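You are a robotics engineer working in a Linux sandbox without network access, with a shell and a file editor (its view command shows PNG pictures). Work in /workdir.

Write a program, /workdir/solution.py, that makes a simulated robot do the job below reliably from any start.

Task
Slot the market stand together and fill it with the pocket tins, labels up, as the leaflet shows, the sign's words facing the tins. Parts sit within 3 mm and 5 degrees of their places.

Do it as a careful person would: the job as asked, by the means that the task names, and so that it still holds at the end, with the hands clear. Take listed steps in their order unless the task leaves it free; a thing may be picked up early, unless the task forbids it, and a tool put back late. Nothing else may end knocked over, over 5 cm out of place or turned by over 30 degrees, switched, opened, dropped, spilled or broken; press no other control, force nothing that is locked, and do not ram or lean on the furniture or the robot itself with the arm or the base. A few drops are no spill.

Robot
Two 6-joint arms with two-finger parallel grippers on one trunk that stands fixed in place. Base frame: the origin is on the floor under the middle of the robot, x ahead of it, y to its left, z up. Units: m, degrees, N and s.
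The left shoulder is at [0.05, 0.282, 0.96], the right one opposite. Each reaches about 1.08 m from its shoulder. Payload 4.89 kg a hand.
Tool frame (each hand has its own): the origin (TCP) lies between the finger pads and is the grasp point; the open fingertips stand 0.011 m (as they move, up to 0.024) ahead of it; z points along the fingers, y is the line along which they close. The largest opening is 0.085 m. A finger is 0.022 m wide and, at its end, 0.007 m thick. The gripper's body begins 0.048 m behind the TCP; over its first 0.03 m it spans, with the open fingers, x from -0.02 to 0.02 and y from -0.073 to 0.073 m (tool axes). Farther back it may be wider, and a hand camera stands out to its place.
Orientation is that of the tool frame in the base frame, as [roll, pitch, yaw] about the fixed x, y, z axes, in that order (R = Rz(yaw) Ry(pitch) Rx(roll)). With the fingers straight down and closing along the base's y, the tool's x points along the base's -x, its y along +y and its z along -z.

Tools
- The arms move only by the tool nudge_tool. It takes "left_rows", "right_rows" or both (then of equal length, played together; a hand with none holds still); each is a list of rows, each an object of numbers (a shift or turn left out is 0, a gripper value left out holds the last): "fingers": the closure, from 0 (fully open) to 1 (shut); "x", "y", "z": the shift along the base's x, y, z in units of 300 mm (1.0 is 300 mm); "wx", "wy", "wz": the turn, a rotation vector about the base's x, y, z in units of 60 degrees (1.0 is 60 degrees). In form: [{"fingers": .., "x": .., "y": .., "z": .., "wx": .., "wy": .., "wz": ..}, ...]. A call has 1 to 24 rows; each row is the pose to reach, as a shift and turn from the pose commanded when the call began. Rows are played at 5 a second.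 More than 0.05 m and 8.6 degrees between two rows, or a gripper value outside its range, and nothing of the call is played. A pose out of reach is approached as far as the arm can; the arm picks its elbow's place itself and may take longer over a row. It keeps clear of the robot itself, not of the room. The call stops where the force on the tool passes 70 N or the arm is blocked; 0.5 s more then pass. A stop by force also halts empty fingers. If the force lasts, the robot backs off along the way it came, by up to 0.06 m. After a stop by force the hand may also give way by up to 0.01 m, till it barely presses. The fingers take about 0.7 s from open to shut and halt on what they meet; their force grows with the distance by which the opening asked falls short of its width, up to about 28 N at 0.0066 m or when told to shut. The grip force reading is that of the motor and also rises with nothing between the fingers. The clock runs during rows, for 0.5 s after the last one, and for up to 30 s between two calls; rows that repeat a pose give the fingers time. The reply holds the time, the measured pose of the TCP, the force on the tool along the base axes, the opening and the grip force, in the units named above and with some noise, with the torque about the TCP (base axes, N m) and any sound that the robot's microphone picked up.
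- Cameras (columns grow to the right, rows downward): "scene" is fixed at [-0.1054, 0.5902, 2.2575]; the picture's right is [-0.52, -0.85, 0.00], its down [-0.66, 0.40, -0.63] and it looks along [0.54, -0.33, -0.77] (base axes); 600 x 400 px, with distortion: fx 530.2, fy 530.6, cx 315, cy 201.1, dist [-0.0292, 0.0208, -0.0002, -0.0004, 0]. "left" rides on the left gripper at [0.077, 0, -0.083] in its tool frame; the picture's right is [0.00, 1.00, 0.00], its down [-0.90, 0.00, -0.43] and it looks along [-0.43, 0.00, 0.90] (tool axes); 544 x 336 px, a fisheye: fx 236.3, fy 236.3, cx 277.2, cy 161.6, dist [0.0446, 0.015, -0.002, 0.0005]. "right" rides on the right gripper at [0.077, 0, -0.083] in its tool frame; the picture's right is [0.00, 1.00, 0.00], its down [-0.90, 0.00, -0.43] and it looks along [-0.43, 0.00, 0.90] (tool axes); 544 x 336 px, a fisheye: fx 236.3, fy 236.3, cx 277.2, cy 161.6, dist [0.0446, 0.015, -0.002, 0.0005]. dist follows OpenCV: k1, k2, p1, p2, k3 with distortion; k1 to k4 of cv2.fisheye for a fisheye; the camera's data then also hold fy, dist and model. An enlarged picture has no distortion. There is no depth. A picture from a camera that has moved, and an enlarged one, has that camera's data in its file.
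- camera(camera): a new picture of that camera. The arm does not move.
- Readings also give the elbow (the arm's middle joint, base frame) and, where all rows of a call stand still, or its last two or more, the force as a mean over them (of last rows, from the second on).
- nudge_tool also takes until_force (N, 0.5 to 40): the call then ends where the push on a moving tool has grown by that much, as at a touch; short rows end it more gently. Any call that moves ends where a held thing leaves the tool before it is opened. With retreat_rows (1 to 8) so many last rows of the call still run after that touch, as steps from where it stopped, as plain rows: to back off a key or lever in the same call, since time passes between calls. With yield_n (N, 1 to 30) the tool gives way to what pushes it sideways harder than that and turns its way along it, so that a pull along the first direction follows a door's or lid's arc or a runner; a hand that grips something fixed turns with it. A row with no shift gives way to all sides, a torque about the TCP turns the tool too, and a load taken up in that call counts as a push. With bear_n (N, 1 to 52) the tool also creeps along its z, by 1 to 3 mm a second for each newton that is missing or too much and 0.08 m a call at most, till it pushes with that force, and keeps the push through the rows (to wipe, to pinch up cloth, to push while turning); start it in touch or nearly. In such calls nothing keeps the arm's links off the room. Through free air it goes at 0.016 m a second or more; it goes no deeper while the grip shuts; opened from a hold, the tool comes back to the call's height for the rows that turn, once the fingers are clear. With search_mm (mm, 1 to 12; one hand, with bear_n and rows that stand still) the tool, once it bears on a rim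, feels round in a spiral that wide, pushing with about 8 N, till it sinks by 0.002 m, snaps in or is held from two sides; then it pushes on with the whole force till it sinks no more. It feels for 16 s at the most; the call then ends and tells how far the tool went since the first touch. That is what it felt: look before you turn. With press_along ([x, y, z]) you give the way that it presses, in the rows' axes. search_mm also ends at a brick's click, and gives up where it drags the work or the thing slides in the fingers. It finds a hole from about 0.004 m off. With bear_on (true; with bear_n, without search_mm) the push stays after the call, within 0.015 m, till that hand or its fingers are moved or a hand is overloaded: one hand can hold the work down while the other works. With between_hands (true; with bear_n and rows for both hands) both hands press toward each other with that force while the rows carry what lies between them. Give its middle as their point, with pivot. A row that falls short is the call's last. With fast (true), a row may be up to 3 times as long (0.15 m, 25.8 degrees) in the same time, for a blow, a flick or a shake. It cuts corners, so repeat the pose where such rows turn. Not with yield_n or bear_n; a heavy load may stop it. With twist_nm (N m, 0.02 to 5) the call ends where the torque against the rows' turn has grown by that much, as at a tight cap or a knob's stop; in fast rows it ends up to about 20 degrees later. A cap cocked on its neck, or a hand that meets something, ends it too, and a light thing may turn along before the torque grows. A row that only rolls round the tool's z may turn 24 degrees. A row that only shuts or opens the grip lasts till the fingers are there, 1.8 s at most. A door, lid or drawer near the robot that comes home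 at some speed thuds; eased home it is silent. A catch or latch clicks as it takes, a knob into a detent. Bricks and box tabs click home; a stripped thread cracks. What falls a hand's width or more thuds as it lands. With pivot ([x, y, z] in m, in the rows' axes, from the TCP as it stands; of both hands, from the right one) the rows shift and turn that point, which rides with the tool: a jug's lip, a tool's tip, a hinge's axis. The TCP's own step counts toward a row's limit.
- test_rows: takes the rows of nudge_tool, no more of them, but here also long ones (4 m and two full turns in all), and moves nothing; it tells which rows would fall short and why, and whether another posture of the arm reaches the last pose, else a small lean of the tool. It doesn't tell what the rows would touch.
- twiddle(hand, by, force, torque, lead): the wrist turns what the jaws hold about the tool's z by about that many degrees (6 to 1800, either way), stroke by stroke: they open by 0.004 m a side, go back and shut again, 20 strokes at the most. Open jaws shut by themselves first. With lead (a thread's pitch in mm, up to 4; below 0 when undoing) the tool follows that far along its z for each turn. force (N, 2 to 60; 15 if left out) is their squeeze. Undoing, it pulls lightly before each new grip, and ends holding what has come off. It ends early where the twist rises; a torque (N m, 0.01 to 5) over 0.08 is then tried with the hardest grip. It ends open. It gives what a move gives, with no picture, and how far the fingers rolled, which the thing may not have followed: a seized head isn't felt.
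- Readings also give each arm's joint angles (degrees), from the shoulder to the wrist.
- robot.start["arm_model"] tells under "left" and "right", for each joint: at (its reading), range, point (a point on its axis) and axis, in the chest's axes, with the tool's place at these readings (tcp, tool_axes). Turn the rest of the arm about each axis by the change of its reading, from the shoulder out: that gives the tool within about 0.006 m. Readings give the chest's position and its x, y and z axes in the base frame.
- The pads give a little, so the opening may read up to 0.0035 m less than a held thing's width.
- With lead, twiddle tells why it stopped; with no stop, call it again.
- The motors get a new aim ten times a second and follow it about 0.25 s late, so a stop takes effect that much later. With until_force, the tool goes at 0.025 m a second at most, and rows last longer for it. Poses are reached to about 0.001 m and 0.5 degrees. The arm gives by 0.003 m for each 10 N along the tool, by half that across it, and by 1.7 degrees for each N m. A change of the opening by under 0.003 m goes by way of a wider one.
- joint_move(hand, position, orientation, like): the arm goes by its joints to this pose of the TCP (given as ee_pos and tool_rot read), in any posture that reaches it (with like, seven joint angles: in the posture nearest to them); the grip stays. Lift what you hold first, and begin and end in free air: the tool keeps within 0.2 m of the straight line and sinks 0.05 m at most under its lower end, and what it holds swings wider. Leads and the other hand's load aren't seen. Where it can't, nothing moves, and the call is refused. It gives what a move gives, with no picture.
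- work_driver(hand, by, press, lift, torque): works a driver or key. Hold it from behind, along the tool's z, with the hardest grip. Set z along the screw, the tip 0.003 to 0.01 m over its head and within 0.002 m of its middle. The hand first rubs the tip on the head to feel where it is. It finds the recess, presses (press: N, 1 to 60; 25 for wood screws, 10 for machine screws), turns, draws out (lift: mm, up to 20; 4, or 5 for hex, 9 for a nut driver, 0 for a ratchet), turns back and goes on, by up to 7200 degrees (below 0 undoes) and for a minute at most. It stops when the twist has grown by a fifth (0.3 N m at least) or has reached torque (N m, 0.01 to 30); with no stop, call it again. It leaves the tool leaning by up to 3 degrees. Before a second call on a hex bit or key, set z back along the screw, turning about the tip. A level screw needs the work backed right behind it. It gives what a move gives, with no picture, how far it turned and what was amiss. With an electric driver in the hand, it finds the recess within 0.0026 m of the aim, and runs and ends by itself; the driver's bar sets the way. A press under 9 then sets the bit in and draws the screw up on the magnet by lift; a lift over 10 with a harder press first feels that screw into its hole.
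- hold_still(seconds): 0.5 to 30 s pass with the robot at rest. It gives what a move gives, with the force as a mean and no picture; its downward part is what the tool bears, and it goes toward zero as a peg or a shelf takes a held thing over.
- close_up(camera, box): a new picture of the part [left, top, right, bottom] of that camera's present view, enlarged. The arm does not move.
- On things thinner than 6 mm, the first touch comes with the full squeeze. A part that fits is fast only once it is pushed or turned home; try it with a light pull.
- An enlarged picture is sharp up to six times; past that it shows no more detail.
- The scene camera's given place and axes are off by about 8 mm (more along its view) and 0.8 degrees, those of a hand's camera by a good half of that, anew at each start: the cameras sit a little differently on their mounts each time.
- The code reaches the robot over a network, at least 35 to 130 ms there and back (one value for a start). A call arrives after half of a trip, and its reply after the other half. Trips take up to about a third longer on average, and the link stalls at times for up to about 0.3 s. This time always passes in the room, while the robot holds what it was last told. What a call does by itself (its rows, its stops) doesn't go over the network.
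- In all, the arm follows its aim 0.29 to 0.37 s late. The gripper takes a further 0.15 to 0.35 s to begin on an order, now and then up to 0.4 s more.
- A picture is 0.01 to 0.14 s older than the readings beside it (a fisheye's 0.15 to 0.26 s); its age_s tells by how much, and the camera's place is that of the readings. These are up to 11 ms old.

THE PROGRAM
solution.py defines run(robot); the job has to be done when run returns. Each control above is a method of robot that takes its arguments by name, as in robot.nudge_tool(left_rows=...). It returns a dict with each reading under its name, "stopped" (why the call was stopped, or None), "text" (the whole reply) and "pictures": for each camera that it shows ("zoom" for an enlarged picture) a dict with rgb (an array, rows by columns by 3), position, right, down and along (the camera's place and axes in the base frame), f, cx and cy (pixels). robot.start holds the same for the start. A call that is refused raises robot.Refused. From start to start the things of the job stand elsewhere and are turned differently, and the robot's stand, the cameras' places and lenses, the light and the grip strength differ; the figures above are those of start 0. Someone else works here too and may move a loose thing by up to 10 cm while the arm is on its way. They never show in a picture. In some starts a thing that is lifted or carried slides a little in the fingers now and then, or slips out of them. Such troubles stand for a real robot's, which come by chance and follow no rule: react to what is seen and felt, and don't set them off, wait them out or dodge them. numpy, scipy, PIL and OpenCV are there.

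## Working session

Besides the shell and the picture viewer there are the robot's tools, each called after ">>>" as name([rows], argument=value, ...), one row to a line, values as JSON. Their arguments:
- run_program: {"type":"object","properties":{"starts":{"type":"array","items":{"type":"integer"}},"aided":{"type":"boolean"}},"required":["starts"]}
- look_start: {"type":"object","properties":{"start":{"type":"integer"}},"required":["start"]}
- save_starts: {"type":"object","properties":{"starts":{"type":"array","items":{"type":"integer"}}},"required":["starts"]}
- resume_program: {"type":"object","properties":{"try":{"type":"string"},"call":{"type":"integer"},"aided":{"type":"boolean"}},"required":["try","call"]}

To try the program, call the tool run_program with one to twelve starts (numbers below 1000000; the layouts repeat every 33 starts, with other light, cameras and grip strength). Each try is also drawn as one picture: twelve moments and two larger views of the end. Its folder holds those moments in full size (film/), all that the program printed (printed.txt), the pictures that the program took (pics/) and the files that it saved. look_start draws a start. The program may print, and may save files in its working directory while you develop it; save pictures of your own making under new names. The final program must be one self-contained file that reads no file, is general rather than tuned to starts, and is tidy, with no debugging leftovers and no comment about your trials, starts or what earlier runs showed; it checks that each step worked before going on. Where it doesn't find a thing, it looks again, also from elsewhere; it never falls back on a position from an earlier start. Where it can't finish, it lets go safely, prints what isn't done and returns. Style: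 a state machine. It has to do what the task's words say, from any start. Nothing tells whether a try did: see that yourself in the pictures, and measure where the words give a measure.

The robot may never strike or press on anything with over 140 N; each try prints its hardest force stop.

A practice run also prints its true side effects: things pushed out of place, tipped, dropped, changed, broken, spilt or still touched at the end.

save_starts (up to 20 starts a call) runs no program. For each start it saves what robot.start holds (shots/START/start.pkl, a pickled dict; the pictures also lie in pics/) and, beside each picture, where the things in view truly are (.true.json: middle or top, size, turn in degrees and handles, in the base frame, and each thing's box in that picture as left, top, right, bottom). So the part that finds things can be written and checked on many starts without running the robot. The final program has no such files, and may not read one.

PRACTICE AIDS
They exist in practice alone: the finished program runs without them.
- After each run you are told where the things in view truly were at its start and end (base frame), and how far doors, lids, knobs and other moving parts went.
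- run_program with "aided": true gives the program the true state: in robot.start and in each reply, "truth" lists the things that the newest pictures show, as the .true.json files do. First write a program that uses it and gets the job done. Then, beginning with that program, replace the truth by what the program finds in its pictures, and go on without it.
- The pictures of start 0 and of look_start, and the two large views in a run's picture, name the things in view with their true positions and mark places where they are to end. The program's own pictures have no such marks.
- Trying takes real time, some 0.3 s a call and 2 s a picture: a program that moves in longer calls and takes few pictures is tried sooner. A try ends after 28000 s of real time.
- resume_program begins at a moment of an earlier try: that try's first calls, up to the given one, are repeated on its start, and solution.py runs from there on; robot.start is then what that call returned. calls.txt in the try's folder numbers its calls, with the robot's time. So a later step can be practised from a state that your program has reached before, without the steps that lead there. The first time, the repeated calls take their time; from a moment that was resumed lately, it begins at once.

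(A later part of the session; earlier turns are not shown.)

```bash
cd /workdir && cat src/b_vision.py
```

```text
# ---------------------------------------------------------------- seeing

CONTRAST = np.array([[1 / 3, 1 / 3, 1 / 3], [1.0, -1.0, 0.0], [0.0, 0.8, -0.8]], np.float32)
EDGE_MIN = 0.035
RIM_SCALE = 2000  # pixels per metre from which the bare rim round a label shows
BINS = 8


def camera_pose(picture):
    u, _, v = np.linalg.svd(np.column_stack([picture["right"], picture["down"], picture["along"]]))
    pose = shift(*picture["position"])
    pose[:3, :3] = u @ v
    return pose


def distort(picture, rays):
    """The pixels at which a camera with a real lens shows rays given in its own axes."""
    k = picture["dist"]
    off_axis = np.hypot(rays[..., 0], rays[..., 1]) + 1e-9
    if picture["model"] == "fisheye":
        t = np.arctan2(off_axis, rays[..., 2])
        radius = t * (1 + k[0] * t ** 2 + k[1] * t ** 4 + k[2] * t ** 6 + k[3] * t ** 8)
    else:
        t = np.minimum(off_axis / np.maximum(rays[..., 2], 1e-6), 2)
        radius = t * (1 + k[0] * t ** 2 + k[1] * t ** 4)
    scale = (radius / off_axis)[..., None] * (picture["f"], picture["fy"])
    return rays[..., :2] * scale + (picture["cx"], picture["cy"])


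def sample(image, pixels):
    pixels = pixels.astype(np.float32)
    return cv2.remap(image, pixels[..., 0], pixels[..., 1], cv2.INTER_LINEAR, borderMode=cv2.BORDER_REPLICATE)


class View:
    """An enlarged picture, with the camera's and the hand's poses when it was taken."""

    def __init__(self, picture, tool, eye, opening):
        self.rgb = np.asarray(picture["rgb"])
        self.f, self.centre = picture["f"], np.array([picture["cx"], picture["cy"]])
        self.tool, self.camera, self.opening, self.blockers = tool, tool @ eye, opening, []
        self.image = cv2.GaussianBlur(self.rgb.astype(np.float32) @ CONTRAST.T, (0, 0), 0.8)
        self.size = np.array(self.rgb.shape[1::-1])

    def project(self, points):
        local = carry(inverse(self.camera), points)
        depth = np.maximum(local[..., 2], 1e-3)
        return self.centre + self.f * local[..., :2] / depth[..., None], depth

    def shows(self, points, solids=(), border=4):
        pixels, depth = self.project(points)
        inside = ((pixels > border) & (pixels < self.size - 1 - border)).all(1) & (depth > 0.015)
        fingers = grown(gripper_boxes(self.opening), 1.5 * MM)
        return inside & ~hidden(self.camera[:3, 3], points, [Solid(fingers, self.tool), *self.blockers, *solids])

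    def colours(self, points):
        return sample(self.rgb, self.project(points)[0][None])[0].astype(float)

    def edges(self, shape, pose, solids=()):
        """The samples of a shape that should show: indices, pixels, unit normals and pixels per metre."""
        points, tangents = carry(pose, shape.points), shape.tangents @ pose[:3, :3].T
        index = np.flatnonzero(shape.visible(pose, self.camera[:3, 3]) & self.shows(points, solids))
        pixels, depth = self.project(points[index])
        along = unit(self.project(points[index] + 1e-4 * tangents[index])[0] - pixels)
        return index, pixels, along[:, ::-1] * (-1, 1), self.f / depth

    def match(self, shape, pose, reach, solids=()):
        """For each sample that should show, the picture's edge within reach (m) across it."""
        index, pixels, normals, scale = self.edges(shape, pose, solids)
        if not len(index):
            return index, pixels, normals, np.zeros(0), scale
        span = np.clip(reach * scale, 1.5, 30)[:, None]
        steps = np.arange(-np.ceil(span.max()) - 1, np.ceil(span.max()) + 1.1, 0.5)
        line = pixels[:, None] + steps[:, None] * normals[:, None]
        aside = 1.5 * normals[:, None, ::-1] * (1, -1)
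        before, on, after = (sample(self.image, line + k * aside) for k in (-1, 0, 1))
        profile = (before + on + after) / 3
        across = np.linalg.norm(profile[:, 2:] - profile[:, :-2], axis=2)
        lengthwise = np.linalg.norm(after - before, axis=2)[:, 1:-1] / 3
        light = profile[..., 0].mean(1, keepdims=True) + 25
        a, b, c, steps = across[:, :-2], across[:, 1:-1], across[:, 2:], steps[2:-2]
        peak = (b >= a) & (b > c) & (b > 2 * lengthwise[:, 1:-1]) & (b > EDGE_MIN * light) & (np.abs(steps) <= span)
        whiteness = (profile @ np.linalg.inv(CONTRAST).T).min(2)
        rising = shape.rising[index] & (scale > RIM_SCALE)
        peak &= ~rising[:, None] | (whiteness[:, 3:-1] > whiteness[:, 1:-3])
        merit = np.where(peak, np.sqrt(b / light) * np.exp(-(steps / span) ** 2), 0)
        best = np.arange(len(index)), merit.argmax(1)
        offset = steps[best[1]] + 0.25 * (a - c)[best] / np.minimum((a - 2 * b + c)[best], -1e-6)
        strength = np.where(peak[best], (b / light)[best], 0)
        offset = np.where(peak[best], offset, 0)
        return index, pixels + offset[:, None] * normals, normals, strength, scale

    def edge_maps(self, radius):
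        """How much more than its surroundings each pixel lies near an edge, for each edge direction."""
        gx, gy = (cv2.Sobel(self.image, cv2.CV_32F, *d, scale=0.125) for d in ((1, 0), (0, 1)))
        xx, yy, xy = (gx * gx).sum(2), (gy * gy).sum(2), (gx * gy).sum(2)
        power = np.hypot(xx - yy, 2 * xy) / (cv2.blur(self.image[..., 0], (9, 9)) + 25) ** 2
        strength, direction = power / (power + (2 * EDGE_MIN) ** 2), np.arctan2(2 * xy, xx - yy) / 2
        disc = cv2.getStructuringElement(cv2.MORPH_ELLIPSE, (2 * radius + 1,) * 2)
        maps = []
        for k in range(BINS):
            near = cv2.dilate((strength * np.cos(direction - k * np.pi / BINS) ** 10).astype(np.float32), disc)
            near = cv2.GaussianBlur(near, (0, 0), 0.6 * radius)
            maps.append(near - 0.7 * cv2.blur(near, (10 * radius + 1,) * 2))
        return np.array(maps)


class Fit:
    """A pose, the share of the expected edges that the pictures bear out, and how many they are."""

    def __init__(self, pose, shares, count):
        self.pose, self.shares, self.count = pose, shares, count
        self.support = min(shares, default=0.0)
        self.merit = count * self.support

    def good(self, support=0.55, count=25):
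        return self.support >= support and self.count >= count


def fit_pose(shape, pose, views, sigma, reach=3 * MM, solids=()):
    """Refine a pose. Sigma is how far it may be off: three shifts (mm) and three turns (degrees), in its own axes."""
    stiffness = np.diag(1 / (np.r_[np.array(sigma[:3]) * MM, np.radians(sigma[3:])] + 1e-7) ** 2)
    prior, change = pose, np.zeros(6)
    for reach in np.geomspace(reach, 0.7 * MM, max(3, int(2.5 * np.log2(reach / (0.35 * MM))))):
        matches = [view.match(shape, pose, reach, solids) for view in views]
        for _ in range(3):
            lhs, rhs = stiffness.copy(), -stiffness @ change
            for view, (index, found, normals, strength, scale) in zip(views, matches):
                to_camera = inverse(view.camera) @ pose
                local = carry(to_camera, shape.points[index])
                flat = local[:, :2] / local[:, 2:]
                error = np.sum((view.centre + view.f * flat - found) * normals, 1)
                pull = np.c_[normals, -np.sum(normals * flat, 1)] * (view.f / local[:, 2:]) @ to_camera[:3, :3]
                jacobian = np.c_[pull, np.cross(shape.points[index], pull)]
                noise = np.maximum(0.5, 0.15 * MM * scale)
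                weight = np.minimum(strength / (3 * EDGE_MIN), 1) / (3 * noise) ** 2
                weight /= 1 + (error / np.maximum(noise, 0.35 * reach * scale)) ** 2
                lhs += jacobian.T @ (weight[:, None] * jacobian)
                rhs -= jacobian.T @ (weight * error)
            change += np.linalg.solve(lhs, rhs)
            pose = prior @ twist(change)
    return judge_pose(shape, pose, views, solids)


def best_fit(shape, guesses, views, sigma, reach, solids=()):
    """Of the fits from several guesses, the one that the most edges bear out."""
    fits = (fit_pose(shape, guess, views, sigma, reach, solids) for guess in guesses)
    return max(fits, key=lambda fit: fit.count, default=None)


def judge_pose(shape, pose, views, solids=()):
    shares, count = [], 0
    for view in views:
        index, found, _, strength, scale = view.match(shape, pose, 0.8 * MM, solids)
        error = np.linalg.norm(view.project(carry(pose, shape.points[index]))[0] - found, axis=1)
        borne_out = (strength > 0) & (error < np.maximum(1.2, 0.6 * MM * scale))
        count += borne_out.sum()
        if len(index) >= 12:
            shares.append(borne_out.mean())
    return Fit(pose, shares, count)


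def scan(shape, turns, views, low, high, step, count, plane=np.eye(3)[:2]):
    """The likeliest poses of a shape: each of the given poses is tried at all shifts in a plane from low to high."""
    xs, ys = np.arange(low[0], high[0] + step, step), np.arange(low[1], high[1] + step, step)
    grid = np.stack(np.meshgrid(xs, ys, indexing="ij"), -1).reshape(-1, 2) @ plane
    if not len(grid):
        return []
    scores = np.zeros((len(turns), len(grid)), np.float32)
    for view in views:
        axes, centre = view.camera[:3, :3], grid.mean(0) + turns[0][:3, 3]
        maps = view.edge_maps(max(1, round(0.6 * step * view.f / np.linalg.norm(centre - view.camera[:3, 3]))))
        moves = (grid @ axes).astype(np.float32)
        for score, pose in zip(scores, turns):
            index = np.flatnonzero(shape.visible(pose, view.camera[:3, 3] - grid.mean(0)))
            index = index[np.linspace(0, len(index) - 1, min(len(index), 90)).astype(int)]
            local = carry(inverse(view.camera) @ pose, shape.points[index]).astype(np.float32)
            for point, along in zip(local, shape.tangents[index] @ pose[:3, :3].T @ axes):
                x, y, z = (moves + point).T
                z = np.maximum(z, 1e-3)
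                u, v = x / z, y / z
                direction = np.arctan2(along[0] - u * along[2], v * along[2] - along[1])
                k = np.rint(direction * (BINS / np.pi)).astype(int) % BINS
                u = np.rint(u * view.f + view.centre[0]).astype(int)
                v = np.rint(v * view.f + view.centre[1]).astype(int)
                inside = (u >= 0) & (u < view.size[0]) & (v >= 0) & (v < view.size[1])
                score += maps[k, v * inside, u * inside] * inside / len(index)
    best = scores.max(0).reshape(len(xs), len(ys))
    peaks = np.flatnonzero((best == cv2.dilate(best, np.ones((5, 5), np.uint8))) & (best > 0))
    peaks = peaks[np.argsort(-best.ravel()[peaks])][:count]
    return [shift(*grid[i]) @ turns[scores[:, i].argmax()] for i in peaks]


def fit_together(view, things, solids, slack, plane):
    """How things that stand together are displaced, by up to slack in a plane; None if too little of them shows."""
    samples = []
    for thing in things:
        index, axes = view.edges(thing.shape, thing.pose, solids)[0], thing.pose[:3, :3].T
        samples += zip(carry(thing.pose, thing.shape.points[index]), thing.shape.tangents[index] @ axes,
                       np.zeros((len(index), 3)))
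    if len(samples) < 40:
        return None
    scene = Shape("scene", samples, boxes_mm((0, 1, 0, 1, -99, -98)))
    guesses = [np.eye(4)]
    for depth in (0, -0.6 * slack, 0.6 * slack) if slack > 0.01 else (0,):
        layer = shift(*depth * np.cross(*plane))
        guesses += scan(scene, [layer], [view], (-slack, -slack), (slack, slack), 1.5 * MM, 3, plane)
    fits = [fit_pose(scene, guess, [view], (slack / MM,) * 3 + (50 * slack,) * 3, 2 * MM) for guess in guesses]
    return max(fits, key=lambda fit: fit.count * (1.1 if fit is fits[0] else 1))


def register(view, things, solids, slack):
    """Correct a view's own pose, which may be off by slack, by known things in it; tells whether they show."""
    fit = fit_together(view, things, solids, slack, view.camera[:3, :2].T)
    log("register", fit and (ps(fit.pose), "%.2f" % fit.support, fit.count))  #dev
    if not fit or not fit.good():
        return False
    view.camera, view.tool = inverse(fit.pose) @ view.camera, inverse(fit.pose) @ view.tool
    return True


def spot_plinth(pictures):
    """Rough poses of the plinth in the base frame, best first, from whole pictures of any cameras."""
    cell, half = 5 * MM, 29
    xs, ys = np.arange(0.15, 1.3, cell), np.arange(-1.0, 1.0, cell)
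    px, py = np.meshgrid(*[np.arange(-half, half + 1) * cell] * 2, indexing="ij")
    templates = []
    for heading in range(-70, 71, 5):
        x, y = np.moveaxis(np.stack([px, py], -1) @ turn("z", heading)[:2, :2], -1, 0)
        stripe = (abs(x + 0.107) < 0.007) & (abs(y) < 0.11)
        flanks = (abs(x + 0.107) < 0.03) & (abs(y) < 0.13) & ~((abs(x + 0.107) < 0.012) & (abs(y) < 0.115))
        top = (abs(x - 0.01) < 0.1) & (abs(y) < 0.11)
        around = (abs(x) < 0.14) & (abs(y) < 0.14) & ((abs(x) > 0.125) | (abs(y) > 0.125))
        grooves = (abs(x - GROOVE_X) < 0.1) & (abs(abs(y) - GROOVE_Y) < 0.005)
        green = stripe / stripe.sum() - flanks / flanks.sum()
        light = around / around.sum() - 0.5 * top / top.sum() - 0.5 * grooves / grooves.sum()
        templates.append((heading, np.float32(np.dstack([green, 0.25 * light]))))
    features = []
    for picture in pictures:
        r, g, b = np.moveaxis(cv2.GaussianBlur(np.float32(picture["rgb"]), (0, 0), 0.7) + 8, 2, 0)
        light = np.log((r + g + b) / np.median(r + g + b))
        features.append(np.dstack([np.clip(8 * (g - np.maximum(r, b)) / g, 0, 1), np.clip(light, -1.2, 0.3)]))
    found = []
    for z in np.arange(0.66, 0.87, 0.025):
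        plane = np.stack([*np.meshgrid(xs, ys, indexing="ij"), np.full((len(xs), len(ys)), z)], -1)
        above = 0
        for picture, feature in zip(pictures, features):
            pixels = distort(picture, carry(inverse(camera_pose(picture)), plane))
            inside = ((pixels >= 0) & (pixels < feature.shape[1::-1])).all(2)
            above = above + sample(feature, pixels) * inside[..., None]
        for heading, template in templates:
            _, score, _, (j, i) = cv2.minMaxLoc(cv2.matchTemplate(np.float32(above), template, cv2.TM_CCORR))
            found.append((score, shift(xs[i + half], ys[j + half], z) @ turn("z", heading)))
    found.sort(key=lambda item: -item[0])
    distinct = []
    for _, pose in found:
        if all(gap_between(pose, other)[0] > 0.08 for other in distinct):
            distinct.append(pose)
    return distinct[:3]
```

```bash
cd /workdir && cat src/d_world.py
```

```text
# ---------------------------------------------------------------- what stands on the desk

LEAFLET = Solid(boxes_mm((195, 560, -300, 250, -22, 40), (210, 560, -300, 250, -22, 270)))
ROOM = [Solid(boxes_mm((-240, 560, -610, 620, -60, -22))),  # the desk
        Solid(boxes_mm((-900, 560, -700, -605, -60, 900))),  # the wall beside it
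        Solid(boxes_mm((-900, 560, 582, 900, -60, 142), (-900, 560, 700, 900, 142, 260),
                       (-220, 120, 700, 1000, 142, 540))),  # the counter on its other side, and what stands on it
        LEAFLET]
UNSEEN = Solid(boxes_mm((-240, 200, -610, 620, -22, 140)))
LOW_THINGS = Solid(boxes_mm((-240, 200, -610, 620, -22, 8)))
RACK = boxes_mm((-78, -52, -14, 14, 0, 13), (52, 78, -14, 14, 0, 13))
FIXTURES = {  # what a part comes on, in the part's frame
    SIDE: (RACK, boxes_mm((-140, 132, -71, 211, -9, 0))),
    SIGN: (RACK, boxes_mm((-136, 136, -19, 263, -9, 0))),
    SHELF: (boxes_mm((-64, -51, -45, 45, -8, 0), (51, 64, -45, 45, -8, 0)),)}
SPOTS = [(-0.03, -0.40), (-0.03, -0.20), (-0.10, 0.03), (0.0, 0.28)]
MORE_SPOTS = [(0.04, -0.25), (-0.14, -0.25), (-0.14, -0.48), (0.08, -0.48), (-0.14, 0.0), (0.05, 0.0),
              (-0.12, 0.22), (0.08, 0.22), (0.0, 0.42)]
SPINS = {SIDE: (0,), SHELF: (0, 180), SIGN: (0,), TIN: range(0, 360, 15)}  # turns that leave a thing the same
REST_Z = {SIDE: MAT_Z, SHELF: MAT_Z + 8 * MM, SIGN: MAT_Z}
FALLEN_ROLLS = {SIDE: range(-90, 91, 30), SIGN: range(-90, 91, 30), SHELF: (0, 180, -25, 25), TIN: range(0, 181, 45)}


class Thing:
    def __init__(self, shape, pose, colour=None):
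        self.shape, self.pose, self.colour, self.place = shape, pose, colour, None
        self.first_pose, self.astray = pose, False  # astray: it was lost and found again, and may lie anyhow
        self.failed = []  # the tool's poses of grasps that came to nothing

    @property
    def solid(self):
        return Solid(self.shape.boxes, self.pose)

    @property
    def middle(self):
        return carry(self.pose, self.shape.middle)

    def outline(self, margin=0.0):
        return carry(self.pose, corners_of(self.shape.boxes, margin))


class Place:
    """Where a thing belongs: on the plinth, or on what fills the places below it."""

    headroom = 3 * MM  # how much too high a thing may be seen that sits here

    def __init__(self, name, shape, spot, depth, below=(), colour=None):
        self.name, self.shape, self.spot, self.depth = name, shape, spot, depth
        self.below, self.colour, self.thing, self.tries = below, colour, None, 0

    @property
    def rise(self):
        """How much too high a thing lies that has not gone in."""
        return self.depth

    def home(self):
        points = [carry(place.thing.pose, self.spot) for place in self.below]
        if self.shape is TIN:
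            return shift(*points[0])
        x, y, _ = points[1] - points[0]
        return shift(*np.mean(points, axis=0)) @ turn("z", np.degrees(np.arctan2(y, x)))

    def holds(self, pose):
        """Whether a thing at this pose sits here."""
        home = self.home()
        x, y, z = carry(pose, self.shape.middle) - carry(home, self.shape.middle)
        angle = min(gap_between(pose, home @ turn("z", spin))[1] for spin in SPINS[self.shape])
        straight = tilt_of(pose) < 4.5 if self.shape.round else angle < 2.5
        return np.hypot(x, y) < 4.5 * MM and -5 * MM < z < self.headroom and straight

    def cradles(self, pose):
        """Whether a thing at this pose has only to be slid home."""
        return False

    def fill(self, thing):
        thing.pose, thing.place, self.thing = self.home(), self, thing

    def empty(self):
        self.thing.place, self.thing = None, None


class Groove(Place):
    """A side's place in the plinth."""

    headroom = 5 * MM

    def __init__(self, name, y, ground):
        super().__init__(f"{name} side", SIDE, (GROOVE_X, y, -GROOVE_DEPTH), GROOVE_DEPTH, [ground])

    def home(self):
        return self.below[0].thing.pose @ shift(*self.spot)


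class Forks(Place):
    """The sign's place: the slots in the sides' posts. Its own notches then drop over the slots' floors."""

    rise = NOTCH

    def __init__(self, sides):
        super().__init__("sign", SIGN, (FORK_X, 0, SIGN_SEAT), FORK_TOP - SIGN_SEAT, sides)

    def notches(self, pose):
        """How far the notches of a sign at this pose are from where they belong: along it, across it and up."""
        points = np.array([(-GROOVE_Y, 0, 0), (GROOVE_Y, 0, 0)])
        return carry(inverse(self.home()) @ pose, points) - points

    def cradles(self, pose):
        return (np.abs(self.notches(pose)) < (12 * MM, 4 * MM, NOTCH + 4 * MM)).all()


class Rest(Place):
    """A spot at which a thing is set down for the time being."""

    def __init__(self, shape, pose):
        super().__init__("rest", shape, pose, 13 * MM if shape in (SIDE, SIGN) else 2 * MM)

    def home(self):
        return self.spot


def places_on(plinth):
    """The places in the leaflet's order."""
    ground = Place("plinth", PLINTH, None, 0)
    ground.thing = plinth
    sides = [Groove("left", GROOVE_Y, ground), Groove("right", -GROOVE_Y, ground)]
    shelves = [Place(f"{name} shelf", SHELF, (x, 0, z), TAB_HEIGHT, sides)
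               for name, (x, z) in zip(("lowest", "middle", "top"), TABS)]
    tins = [Place(f"{colour} tin {number}", TIN, (x, 0, POCKET_FLOOR), 11 * MM - POCKET_FLOOR, [shelf], colour)
            for colour, shelf in zip(ROW_COLOURS, shelves) for number, x in enumerate(POCKETS, 1)]
    return sides + shelves + tins + [Forks(sides)]


def salve_of(r, g, b):
    return "lavender" if b > g else "comfrey" if g > r else "calendula"


def label_of(pose, view, solids=()):
    """Which salve the label at this pose stands for; None if no printed label is seen there."""
    x, y = np.mgrid[-16:17:1.0, -16:17:1.0].reshape(2, -1)
    points = carry(pose, np.c_[x, y, np.full_like(x, 19)][np.hypot(x, y) < 16.5] * MM)
    points = points[view.shows(points, solids)]
    if len(points) < 300:
        return None
    colours = view.colours(points)
    r, g, b = np.median(colours, axis=0)
    darkest = colours[:, np.argmin((r, g, b))]
    white = np.percentile(darkest, 96) - np.median(darkest)
    lettering = np.percentile(darkest - median_filter(darkest, 13), 90)
    log("label", pose[:3, 3] * 1e3, (r, g, b), "printed %.2f %.3f" % (white / max(r, g, b), lettering / max(r, g, b)), level=2)  #dev
    return salve_of(r, g, b) if white > 0.2 * max(r, g, b) and lettering > 0.04 * max(r, g, b) else None


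def could_be(colour, pose, view, solids=()):
    """Whether the colours at this pose are those of such a tin: its label, its band, or its bare bottom."""
    sight = unit(carry(inverse(pose), view.camera[:3, 3]) - TIN.middle)
    if sight[2] > 0.5:
        return label_of(pose, view, solids) == colour
    around = np.arctan2(sight[1], sight[0]) + np.linspace(-0.8, 0.8, 15)
    radius, z = (12 * MM, 0) if sight[2] < -0.6 else (19.6 * MM, 5 * MM)
    points = carry(pose, np.c_[radius * np.cos(around), radius * np.sin(around), np.full_like(around, z)])
    rgb = np.median(view.colours(points), axis=0)
    vivid = np.ptp(rgb) / (rgb.max() + 1)
    log("tin colours", rgb, "%.2f" % sight[2], level=2)  #dev
    return vivid < 0.2 if sight[2] < -0.6 else vivid > 0.2 and salve_of(*rgb) == colour


def faced(pose, view, solids=()):
    """The sign's pose, turned round if need be so that its lettered, green-bordered face is where it is seen."""
    x, z = np.mgrid[-110:111:2.0, 16:61:2.0].reshape(2, -1)
    eye = carry(inverse(pose), view.camera[:3, 3])
    points = carry(pose, np.c_[x, np.full_like(x, np.copysign(3, eye[1])), z] * MM)
    points = points[view.shows(points, solids)]
    if len(points) < 600 or abs(eye[1]) < 0.2 * np.linalg.norm(eye):
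        return pose
    r, g, _ = view.colours(points).T
    log("sign face", np.sign(eye[1]), "%.2f" % np.mean(g > r), len(points))  #dev
    return pose if (np.mean(g > r) > 0.1) == (eye[1] < 0) else pose @ turn("z", 180)


class Desk:
    """The things that have been seen, and the fixtures that hold them."""

    def __init__(self):
        self.plinth = Thing(PLINTH, np.eye(4))
        self.anchor = self.plinth.pose  # where the plinth is; an arm at work may see it a little beside that
        self.things, self.lost, self.fixtures = [], [], []
        self.places, self.surveyed = places_on(self.plinth), False

    def solids(self, *without):
        return [thing.solid for thing in [self.plinth, *self.things] if thing not in without]

    @property
    def stand(self):
        return [self.plinth] + [thing for thing in self.things if thing.place]

    def loose(self, shape, colour=None):
        return [t for t in self.things if t.shape is shape and not t.place and colour in (None, t.colour)]

    def lacks(self, shape, colour=None):
        """Whether fewer such things are known than there are places for them."""
        return (sum((thing.shape, thing.colour) == (shape, colour) for thing in self.things)
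                < sum((place.shape, place.colour) == (shape, colour) for place in self.places))

    def missing(self):
        return {place.shape for place in self.places if self.lacks(place.shape, place.colour)}

    def move_stand(self, pose):
        """The plinth is at this pose, and what is on it has gone along."""
        self.plinth.pose = shift(*pose[:2, 3]) @ turn("z", heading_of(pose))
        for place in self.places:
            if place.thing:
                place.thing.pose = place.home()

    def is_free(self, shape, pose, *without):
        """Whether a thing could be at this pose without being inside a known one."""
        shrink = 7 * MM if shape.round else 3 * MM
        reach = np.ptp(shape.skin, axis=0) / 2
        core = shape.middle + np.maximum(1 - shrink / reach, 0) * (shape.skin - shape.middle)
        apart = 0 if self.surveyed or shape.round else 8 * MM  # the parts come in racks, with room between them
        return clearance(carry(pose, core), [LEAFLET, *self.solids(*without)]) > apart

    def add(self, thing):
        if not self.surveyed:
            self.fixtures += [Solid(boxes, thing.pose) for boxes in FIXTURES.get(thing.shape, ())]
        for lost in self.lost:
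            if (lost.shape, lost.colour) == (thing.shape, thing.colour):
                thing.first_pose, thing.failed, thing.astray = lost.first_pose, lost.failed, True
                self.lost.remove(lost)
                break
        self.things.append(thing)

    def lose(self, thing):
        self.things.remove(thing)
        if self.lacks(thing.shape, thing.colour):
            self.lost.append(thing)

    def ghosts(self):
        """Where lost parts may still stand: as last seen, or straight below."""
        return [Solid(grown(thing.shape.boxes, 8 * MM), shift(z=-drop) @ thing.pose)
                for thing in self.lost if thing.shape is not TIN
                for drop in (0, thing.outline()[:, 2].min() - MAT_Z)]

    def refind(self, thing, view):
        """The best fit of a thing near where it was last seen."""
        guesses = [thing.pose]
        sigma, reach = ((6, 6, 6, 5, 5, 5), 8 * MM) if thing.astray else ((5, 5, 3, 1, 1, 3), 4 * MM)
        if thing.shape is TIN:
            sigma, reach, at = (5, 5, 8, 15, 15, 0), 4 * MM, thing.pose[:2, 3]
            posture = thing.pose if tilt_of(thing.pose) > 30 else np.eye(4)
            for height in (thing.pose[2, 3] - 0.006, thing.pose[2, 3] + 0.006):
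                guesses += scan(TIN, [placed(posture, height * UP)], [view], at - 0.014, at + 0.014, 2 * MM, 1)
        return best_fit(thing.shape, guesses, [view], sigma, reach, self.solids(thing))

    def check_neighbours(self, thing, view):
        """Make sure of the tins that lie beside a thing, where the fingers have to go."""
        for tin in self.loose(TIN):
            if tin is not thing and clearance(carry(tin.pose, TIN.skin), [thing.solid], 0.05) < 0.05:
                fit = self.refind(tin, view)
                log("neighbour", ps(inverse(tin.pose) @ fit.pose), "%.2f" % fit.support, fit.count, level=2)  #dev
                if fit.good(0.7, 35) and could_be(tin.colour, fit.pose, view):
                    tin.pose = fit.pose
        self.notice(TIN, view, thing.middle, 0.1)

    def fallen_guesses(self, lost, view, spot):
        shape, (x, y, _) = lost.shape, lost.pose[:3, 0]
        step, rise, count = (2.5 * MM, 0.035, 12) if shape.round else (5 * MM, 0.022, 4)
        low, high = np.maximum(spot[:2] - 0.16, (-0.25, -0.61)), np.minimum(spot[:2] + 0.16, (0.22, 0.6))
        near = [thing for thing in self.things if np.linalg.norm((thing.middle - spot)[:2]) < 0.2]
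        top = max((thing.outline()[:, 2].max() for thing in near if thing.shape is not SIDE), default=0)
        heights = np.arange(DESK_Z + 6 * MM, max(min(top + 0.012, lost.middle[2]), 0.01), rise)
        for roll, height in itertools.product(FALLEN_ROLLS[shape], heights):
            headings = range(0, 360, 20 if roll % 180 else 360)
            if not shape.round:
                headings = np.degrees(np.arctan2(y, x)) + np.arange(-60, 61, 4)
            turns = [shape.resting(turn("xz", [roll, heading]), height) for heading in headings]
            yield from scan(shape, turns, [view], low, high, step, count)

    def notice_fallen(self, lost, view, spot):
        """Add a lost thing if a view shows it near a spot, lying in whatever way and on whatever."""
        shape, solids = lost.shape, self.solids()
        pushed = () if shape.round else self.loose(TIN)  # a falling part may have knocked them aside
        sigma, reach = ((15, 15, 15, 12, 12, 0), 4 * MM) if shape.round else ((15, 15, 15, 12, 12, 12), 10 * MM)

        def plausible(pose):
            eye = view.camera[:3, 3]
            sight = unit(carry(pose, shape.middle) - eye)
            rounds = [thing.middle for thing in self.things if thing.shape.round]
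            if tilt_of(pose) > 60:  # an empty pocket looks like a tin's bottom
                shelves = [thing for thing in self.things if thing.shape is SHELF]
                rounds += [carry(shelf.pose, (x, 0, POCKET_FLOOR)) for shelf in shelves for x in POCKETS]
            twin = any(np.linalg.norm(np.cross(middle - eye, sight)) < 0.016 for middle in rounds)
            sunk = carry(pose, shape.skin)[:, 2].min() < DESK_Z - 0.012
            return not sunk and not (twin and shape.round) and self.is_free(shape, pose, *pushed)

        def ranked(guesses):
            fits = [fit_pose(shape, guess, [view], sigma, reach, solids) for guess in guesses]
            return sorted((fit for fit in fits if plausible(fit.pose)), key=lambda fit: -fit.merit)

        def convincing(fit):
            if shape is TIN:
                return fit.good(0.66, 30) and could_be(lost.colour, fit.pose, view, solids)
            return fit.good(0.7, 90)

        leans = [shift(*shape.middle) @ turn(axis, degrees) @ shift(*-shape.middle)
                 for axis, degrees in zip("xxxyy", (0, -10, 10, -10, 10))]
        rough = ranked(self.fallen_guesses(lost, view, spot))[:8]
        for fit in ranked(fit.pose @ lean for fit in rough for lean in leans):
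            log("fallen?", shape.name, ps(fit.pose), "%.2f" % fit.support, fit.count, level=2)  #dev
            if convincing(fit):
                log("found fallen", shape.name, ps(fit.pose), "%.2f" % fit.support, fit.count)  #dev
                self.add(Thing(shape, fit.pose, lost.colour))
                break

    def tin_guesses(self, view, low, high):
        """Where upright tins may be: on the desk, on a mat or, once work has begun, on the stand."""
        guesses = scan(TIN, [shift(z=DESK_Z), shift(z=MAT_Z)], [view], low, high, 2.5 * MM, 24)
        for base in self.stand if self.surveyed else ():
            outline = base.outline(0.01)[:, :2]
            if base.shape in (PLINTH, SHELF) and (outline.min(0) < high).all() and (outline.max(0) > low).all():
                top = base.outline()[:, 2].max()
                turns = [shift(z=top), shift(z=top - 5 * MM)]
                guesses += scan(TIN, turns, [view], outline.min(0), outline.max(0), 2.5 * MM, 6)
        return guesses

    def notice(self, shape, view, spot, radius):
        """Add the things of this shape that a view shows near a spot."""
        front = -0.24 if shape is TIN else -0.21
        low, high = np.maximum(spot[:2] - radius, (front, -0.6)), np.minimum(spot[:2] + radius, (0.2, 0.6))
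        if shape is TIN:
            guesses = self.tin_guesses(view, low, high)
            sigma, proof = (5, 5, 4, 8, 8, 0), (0.62, 30)
        else:
            headings = range(-180, 180, 3) if self.surveyed else range(-12, 13, 3)
            turns = [shift(z=REST_Z[shape]) @ turn("z", heading) for heading in headings]
            guesses = scan(shape, turns, [view], low, high, 4 * MM, 8)
            sigma, proof = (5, 5, 3, 0.5, 0.3, 3), (0.68, 100)
        for _ in range(2):  # a part that is found may explain why less is seen of the one behind it
            fits = [fit_pose(shape, guess, [view], sigma, 4 * MM, self.solids()) for guess in guesses
                    if self.is_free(shape, guess)]
            known = len(self.things)
            for fit in sorted(fits, key=lambda fit: -fit.count):
                log("candidate", shape.name, ps(fit.pose), "%.2f" % fit.support, fit.count, level=2)  #dev
                if not fit.good(*proof) or not self.is_free(shape, fit.pose):
                    continue
                colour = label_of(fit.pose, view, self.solids()) if shape is TIN else None
                if colour or shape is not TIN:
                    self.add(Thing(shape, fit.pose, colour))
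                    log("found", shape.name, colour or "", ps(fit.pose), "%.2f" % fit.support, fit.count)  #dev
            if len(self.things) == known or shape is TIN:
                break
```

```bash
cd /workdir && sed -n 1,340p src/f_job.py
```

```text
# ---------------------------------------------------------------- the job

SLACK = {SIDE: (0.7 * MM, 2 * MM), SHELF: (2 * MM, 2 * MM), TIN: (1.5 * MM, 1.5 * MM), SIGN: (30 * MM, 1.2 * MM)}
CALIBRATION_VIEWS = [(-55, 0, 0.32), (0, -18, 0.3), (55, 0, 0.32), (0, 22, 0.34), (-30, 15, 0.36), (30, 15, 0.36)]
PECKS = 3  # tries to get a thing in between two looks at it
ASIDE = 3.5 * MM  # how far along from its notches the sign is first stood in the forks
MOST_TRIES, MOST_HALTS = 10, 12


class State(enum.Enum):
    """Each state is the method of Job that bears its name; that method gives the next state.

    FIND_PLINTH, CALIBRATE and SURVEY come once. Each place is then filled by CHOOSE, INSPECT, APPROACH, GRASP,
    CARRY, ALIGN, SEAT, RELEASE and VERIFY; the sign also needs SLIDE. REVIEW, FINISH and REPORT end the job.
    SEARCH, DRAG, OFFER, TAKE_OVER and RECOVER are for things that were moved, slipped or fell over.
    """

    FIND_PLINTH = enum.auto()
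    CALIBRATE = enum.auto()
    SURVEY = enum.auto()
    CHOOSE = enum.auto()
    SEARCH = enum.auto()
    DRAG = enum.auto()
    INSPECT = enum.auto()
    APPROACH = enum.auto()
    GRASP = enum.auto()
    OFFER = enum.auto()
    TAKE_OVER = enum.auto()
    CARRY = enum.auto()
    ALIGN = enum.auto()
    SEAT = enum.auto()
    RELEASE = enum.auto()
    SLIDE = enum.auto()
    VERIFY = enum.auto()
    RECOVER = enum.auto()
    REVIEW = enum.auto()
    FINISH = enum.auto()
    REPORT = enum.auto()
    DONE = enum.auto()


class Job:
    def __init__(self, robot):
        self.robot = robot
        self.arms = [Arm(robot, name) for name in ("left", "right")]
        self.desk = Desk()
        self.state = State.FIND_PLINTH
        self.arm = self.place = self.thing = None  # who takes what where
        self.grip = None  # the tool's pose in the thing's frame
        self.origin = self.seat_pose = None  # the thing's pose where it was taken, and relative to its place's home
        self.take = None  # the other hand's grip, where the thing has to change hands
        self.sighting = self.halted = None
        self.holding, self.misses, self.doubted, self.looks, self.halts = False, [], [], 0, 0

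    def step(self):
        try:
            self.state = getattr(self, self.state.name.lower())()
        except Halted as halt:
            log("HALTED", halt)  #dev
            if self.state in (State.APPROACH, State.GRASP):
                self.thing.failed.append(self.thing.pose @ self.grip)
            self.halted, self.state = halt.arm, State.RECOVER
        except self.robot.Refused as refusal:
            print("Refused:", refusal)
            self.state = State.REPORT if self.state is State.FINISH else State.RECOVER

    # Getting about.

    def other(self, arm):
        return self.arms[1 - self.arms.index(arm)]

    def nearest_arms(self, point):
        return sorted(self.arms, key=lambda arm: np.linalg.norm(carry(arm.desk, point) - arm.base))

    def carries(self, arm):
        return self.holding and arm is self.arm

    def bulk(self, arm, opening=FULL_OPENING):
        return loaded_hand(self.thing.shape, self.grip) if self.carries(arm) else bare_hand(opening)

    def fixed(self, *without):
        """What is in the way of either arm."""
        without += (self.thing,) if self.holding else ()
        solids = [*ROOM, *self.desk.fixtures, *self.desk.ghosts(), *self.desk.solids(*without)]
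        return solids if self.desk.surveyed else solids + [UNSEEN]

    def obstacles(self, arm):
        other = self.other(arm)
        return self.fixed() + other.solids + ([self.thing.solid, other.berth] if self.carries(other) else [])

    def travel(self, arm, goal, opening=FULL_OPENING):
        """Go to a pose if there is a clear way; an empty hand may first have to draw back."""
        bulk, solids = self.bulk(arm, min(opening, arm.opening)), self.obstacles(arm) + [LOW_THINGS]
        corners = arm.route(arm.target, goal, bulk, solids)
        if self.carries(arm):
            if corners:
                arm.follow(corners, length=0.03)
            return bool(corners)
        drawn_back = back(arm.target, 0.06)
        if not corners and arm.room(drawn_back, bulk, solids)[1] > arm.room(arm.target, bulk, solids)[1]:
            corners = arm.route(drawn_back, goal, bulk, solids)
            corners = corners and [drawn_back, *corners]
        if corners:
            arm.follow(corners, opening)
        return bool(corners)

    def park(self, arm):
        position = arm.base + (0.38, 0.6 * arm.offset, 0.14)
        goal = inverse(arm.desk) @ placed(hand_pose(0, 0), position)
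        return gap_between(arm.pose, goal)[0] < 0.01 or self.travel(arm, goal)

    def view(self, arm, point, swing, tilt, distance, radius):
        """Look at the surroundings of a point, from a side given by swing; None if the arm can't get there."""
        if not self.carries(self.other(arm)):
            self.park(self.other(arm))
        poses = arm.vantages(point, arm.bearing(point) + swing, tilt, distance, self.bulk(arm), self.obstacles(arm))
        if not any(self.travel(arm, pose) for pose in itertools.islice(poses, 3)):
            return None
        axes = (arm.pose @ arm.eye)[:3, :2].T
        return arm.look(point + radius * np.vstack([axes, -axes]))

    # Finding the way round the desk.

    def sight_plinth(self, arm, swing, tilt, distance, slack, depths=(0,)):
        """A view of the plinth and its pose there, if it is within slack of where it is thought to be."""
        pose = self.desk.plinth.pose
        view = self.view(arm, pose[:3, 3], swing, tilt, distance, 0.165 + slack / 2)
        if view is None:
            return None
        headings, at = np.arange(-5, 5.1, 2.5) if slack < 0.1 else np.arange(-45, 46, 3), pose[:2, 3]
        guesses = [guess for z in depths for guess in
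                   scan(PLINTH, [shift(z=z) @ turn("z", heading_of(pose) + a) for a in headings], [view],
                        at - slack - 0.01, at + slack + 0.01, 4 * MM, 1)]
        fit = best_fit(PLINTH, guesses, [view], (10, 10, 20, 1, 1, 3), 5 * MM, self.desk.solids(self.desk.plinth))
        log(arm.name, "plinth", fit and (ps(fit.pose), round(fit.support, 2), fit.count))  #dev
        return (view, fit.pose) if fit and fit.good(0.6, 100) else None

    def follow_stand(self, arm, doubt=0.0):
        """Look for the plinth anew; tells whether it was moved by more than the arm's own doubt of where things are."""
        for swing in (0, -40, 40):
            sighting = self.sight_plinth(arm, swing, 0, 0.42, 0.12)
            if sighting:
                if np.linalg.norm((sighting[1] - self.desk.plinth.pose)[:2, 3]) < doubt:
                    break
                self.desk.move_stand(sighting[1])
                self.desk.anchor = self.desk.plinth.pose
                return True
        return False

    def find_plinth(self):
        """Spot the plinth in whole pictures, and make sure of it from close by."""
        pictures = list(self.robot.start["pictures"].values())
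        for _ in range(3):
            for rough in spot_plinth(pictures):
                for arm in self.arms:
                    arm.desk = rough
                arm = self.nearest_arms(np.zeros(3))[0]
                sighting = self.sight_plinth(arm, 0, 0, 0.44, 0.072, np.arange(-0.072, 0.073, 0.012))
                if sighting:
                    for arm in self.arms:
                        arm.desk = rough @ placed(turn("z", heading_of(sighting[1])), sighting[1][:3, 3])
                    return State.CALIBRATE
            for arm in self.arms:
                self.park(arm)
            pictures = [self.robot.camera(camera=name)["pictures"][name] for name in ("scene", "left", "right")]
        return State.FINISH

    def calibrate_arm(self, arm):
        sightings = []
        for swing, tilt, distance in 2 * CALIBRATION_VIEWS:
            sighting = self.sight_plinth(arm, swing, tilt, distance, 0.024, np.arange(-0.024, 0.025, 0.012))
            if sighting:
                sightings.append(sighting)
            elif self.follow_stand(arm, 0.03):
                sightings = []
            if len(sightings) >= 4 and arm.calibrate(sightings[-4:], self.desk.plinth.pose):
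                log(arm.name, "desk", ps(arm.desk))  #dev
                return True
        return False

    def calibrate(self):
        """Let each arm that can reach the plinth look at it from several sides; the first again if they disagree."""
        near, far = self.nearest_arms(np.zeros(3))
        for arm, other in ((near, far), (far, near), (near, far)):
            if arm.calibrated or np.linalg.norm(arm.desk[:2, 3] - arm.base[:2]) > 1.03 or not self.calibrate_arm(arm):
                continue
            if not other.calibrated or (arm is far and gap_between(arm.desk, other.desk)[0] > 8 * MM):
                other.desk, other.calibrated = arm.desk, False
        return State.SURVEY if any(arm.calibrated for arm in self.arms) else State.FINISH

    def scout(self, spot, swing, distance=0.37):
        """Look down on a spot of the desk for the things that are missing."""
        point = np.array([*spot, MAT_Z])
        views = (self.view(arm, point, swing, -5, distance, 0.62 * distance)
                 for arm in self.nearest_arms(point) if arm.calibrated)
        view = next(filter(None, views), None)
        for shape in (SIDE, SIGN, SHELF, TIN):
            if view and shape in self.desk.missing():
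                self.desk.notice(shape, view, point, 0.26 if shape is TIN else 0.16)
        return view

    def survey(self):
        """Look over the desk for the parts and the tins."""
        for spot in SPOTS[::-1] if self.arms[0].pose[0, 3] > self.arms[1].pose[0, 3] else SPOTS:
            self.scout(spot, 0)
        for spot in MORE_SPOTS:
            if self.desk.missing() - {TIN}:
                self.scout(spot, 0)
        self.desk.surveyed = True
        return State.CHOOSE

    def search(self):
        """Look for what is missing: first where it was last seen, then all over the desk."""
        wanted = self.place.shape, self.place.colour
        known = len(self.desk.loose(*wanted))
        lost = next((thing for thing in self.desk.lost[::-1] if (thing.shape, thing.colour) == wanted), None)
        swings = np.roll((-50, 0, 50), -self.place.tries)
        near = [(lost.middle[:2], swing) for swing in swings] if lost else []
        for spot, swing in near + [(spot, swings[0]) for spot in SPOTS + MORE_SPOTS]:
            view = self.scout(spot, swing, 0.33 if self.place.shape is TIN else 0.38)
            if view and lost in self.desk.lost and (lost.shape is TIN or np.linalg.norm(lost.middle[:2] - spot) < 0.2):
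                self.desk.notice_fallen(lost, view, np.array([*spot, MAT_Z]))
            if len(self.desk.loose(*wanted)) > known:
                break
        return State.CHOOSE

    def lose_track(self):
        self.desk.lose(self.thing)
        return State.SEARCH if self.thing in self.desk.lost else State.CHOOSE

    # Taking a thing.

    def plan(self, arm, thing, limit=np.inf):
        """The cost and the tool's pose of the best grasp, from which the thing may have to change hands."""
        cost, tool = plan_grasp(arm, thing, self.place, self.fixed(thing), limit)
        if tool is None and tilt_of(thing.pose) > 30 and self.other(arm).calibrated:
            cost, tool = plan_rescue(arm, self.other(arm), thing, self.place, self.fixed(thing))
            cost += 20
        return cost, tool

    def choose(self):
        """Choose the thing, the arm and the grasp for the first place that is empty."""
        self.desk.move_stand(self.desk.anchor)
        self.place = next((place for place in self.desk.places if not place.thing), None)
        if self.place is None:
            return State.REVIEW
        self.place.tries += 1
        if self.place.tries > MOST_TRIES:
            return State.FINISH
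        best, last_arm = np.inf, self.arm
        for thing in self.desk.loose(self.place.shape, self.place.colour):
            if self.place.cradles(thing.pose):
                self.thing = thing
                return State.SLIDE
            for arm in self.nearest_arms(thing.middle):
                reach = np.linalg.norm((carry(arm.desk, thing.middle) - arm.base)[:2])
                extra = 0.6 * (arm is not last_arm) + 12 * max(0, reach - 0.7)
                extra += 25 * (0.6 - abs(thing.pose[1, 3])) * (thing.shape is SHELF)
                extra -= 100 * thing.astray  # it may lie in the way of the others
                if arm.calibrated:
                    cost, tool = self.plan(arm, thing, best - extra)
                    if tool is not None and cost + extra < best:
                        best, self.arm, self.thing, self.grip = cost + extra, arm, thing, inverse(thing.pose) @ tool
        log(self.place.name, "cost %.1f" % best, best < np.inf and (self.arm.name, ps(self.thing.pose), ps(self.grip)))  #dev
        if best < np.inf:
            return State.INSPECT
        return State.DRAG if self.place.shape is SHELF else State.SEARCH

    def drag(self):
        """Pull a shelf into the open that lies too close to something else to be grasped."""
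        arms = [arm for arm in self.arms if arm.calibrated]
        for shelf in self.desk.loose(SHELF):
            for arm, tool, way in drags(arms, shelf, self.place, self.fixed(shelf)) if tilt_of(shelf.pose) < 20 else ():
                self.arm, self.thing = arm, shelf
                self.park(self.other(arm))
                if self.travel(arm, back(tool, 0.05), 0):
                    arm.feel(shift(z=-4 * MM) @ tool, 2.5, 0.003)
                    log("drag", arm.name, way * 1e3, ps(inverse(shelf.pose) @ arm.pose), arm.force)  #dev
                    arm.creep(shift(z=MM) @ arm.pose)
                    arm.feel(shift(*way) @ arm.target, 5, 0.004)
                    arm.follow([back(arm.target, 0.05)], length=0.015)
                    return self.lose_track()
        return State.SEARCH

    def inspect(self):
        """Look at the thing from one side, and settle on the grasp."""
        arm, thing = self.arm, self.thing
        facing = wrap(heading_of(thing.pose @ self.grip) - arm.bearing(thing.middle))
        swing = facing - np.copysign(45, facing)
        small = thing.shape is TIN
        view = self.view(arm, thing.middle, swing, 10, 0.19 if small else 0.28, 0.08 if small else 0.14)
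        fit = view and self.desk.refind(thing, view)
        log("inspect", fit and (ps(fit.pose), round(fit.support, 2), fit.count))  #dev
        if not fit or not fit.good() or (small and not could_be(thing.colour, fit.pose, view)):
            return self.lose_track()
        thing.pose = faced(fit.pose, view, self.desk.solids(thing)) if thing.shape is SIGN else fit.pose
        self.sighting = view
        if self.place.holds(thing.pose):
            self.place.fill(thing)
            return State.CHOOSE
        self.desk.check_neighbours(thing, view)
        _, tool = self.plan(arm, thing)
        if tool is None:
            return State.CHOOSE
        self.grip = inverse(thing.pose) @ tool
        return State.APPROACH

    def approach(self):
        """Bring the open hand close, and see that the thing is still there."""
        arm, thing = self.arm, self.thing
        waiting = back(thing.pose @ self.grip, standoff(thing.shape, self.grip))
        if not self.travel(arm, waiting, open_width(thing.shape, self.grip)):
            thing.failed.append(thing.pose @ self.grip)
            return State.CHOOSE
        view = arm.look(thing.outline(0.01))
        sigma, reach = ((3, 3, 3, 3, 3, 3), 5 * MM) if thing.astray else ((3, 3, 3, 1, 1, 2), 2 * MM)
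        if thing.shape is TIN:
            sigma, reach = (3, 3, 3, 6, 6, 0), 2 * MM
        solids = self.desk.solids(thing)
        fit = fit_pose(thing.shape, thing.pose, [self.sighting, view], sigma, reach, solids)
        log("approach", ps(fit.pose), np.round(fit.shares, 2) * 100, fit.count, ps(self.grip))  #dev
        if not fit.good():
            close_only = fit_pose(thing.shape, fit.pose, [view], np.array(sigma) / 3, 1.5 * MM, solids)
            if not close_only.good(0.7):
                return self.lose_track()
        thing.pose = fit.pose
        return State.GRASP

    def grasps_it(self):
        return abs(self.arm.opening - self.thing.shape.width(self.grip)) < 3.5 * MM

    def close_on(self, arm, pose, grip):
        """Feel the way to a grip on the thing at this pose, and shut; gives the grip that the hand then has, if any."""
        shape, pad_offset = self.thing.shape, arm.pad_offset or 0
        tool = pose @ grip @ shift(y=-pad_offset)
        arm.settle(back(tool, 0.03))
        stopped = arm.feel(tool, 6, 0.004)
        log("grasp", stopped, ps(inverse(tool) @ arm.pose), arm.force)  #dev
        miss = gap_between(arm.pose, tool)[0]
        if not stopped and miss > SETTLED:
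```

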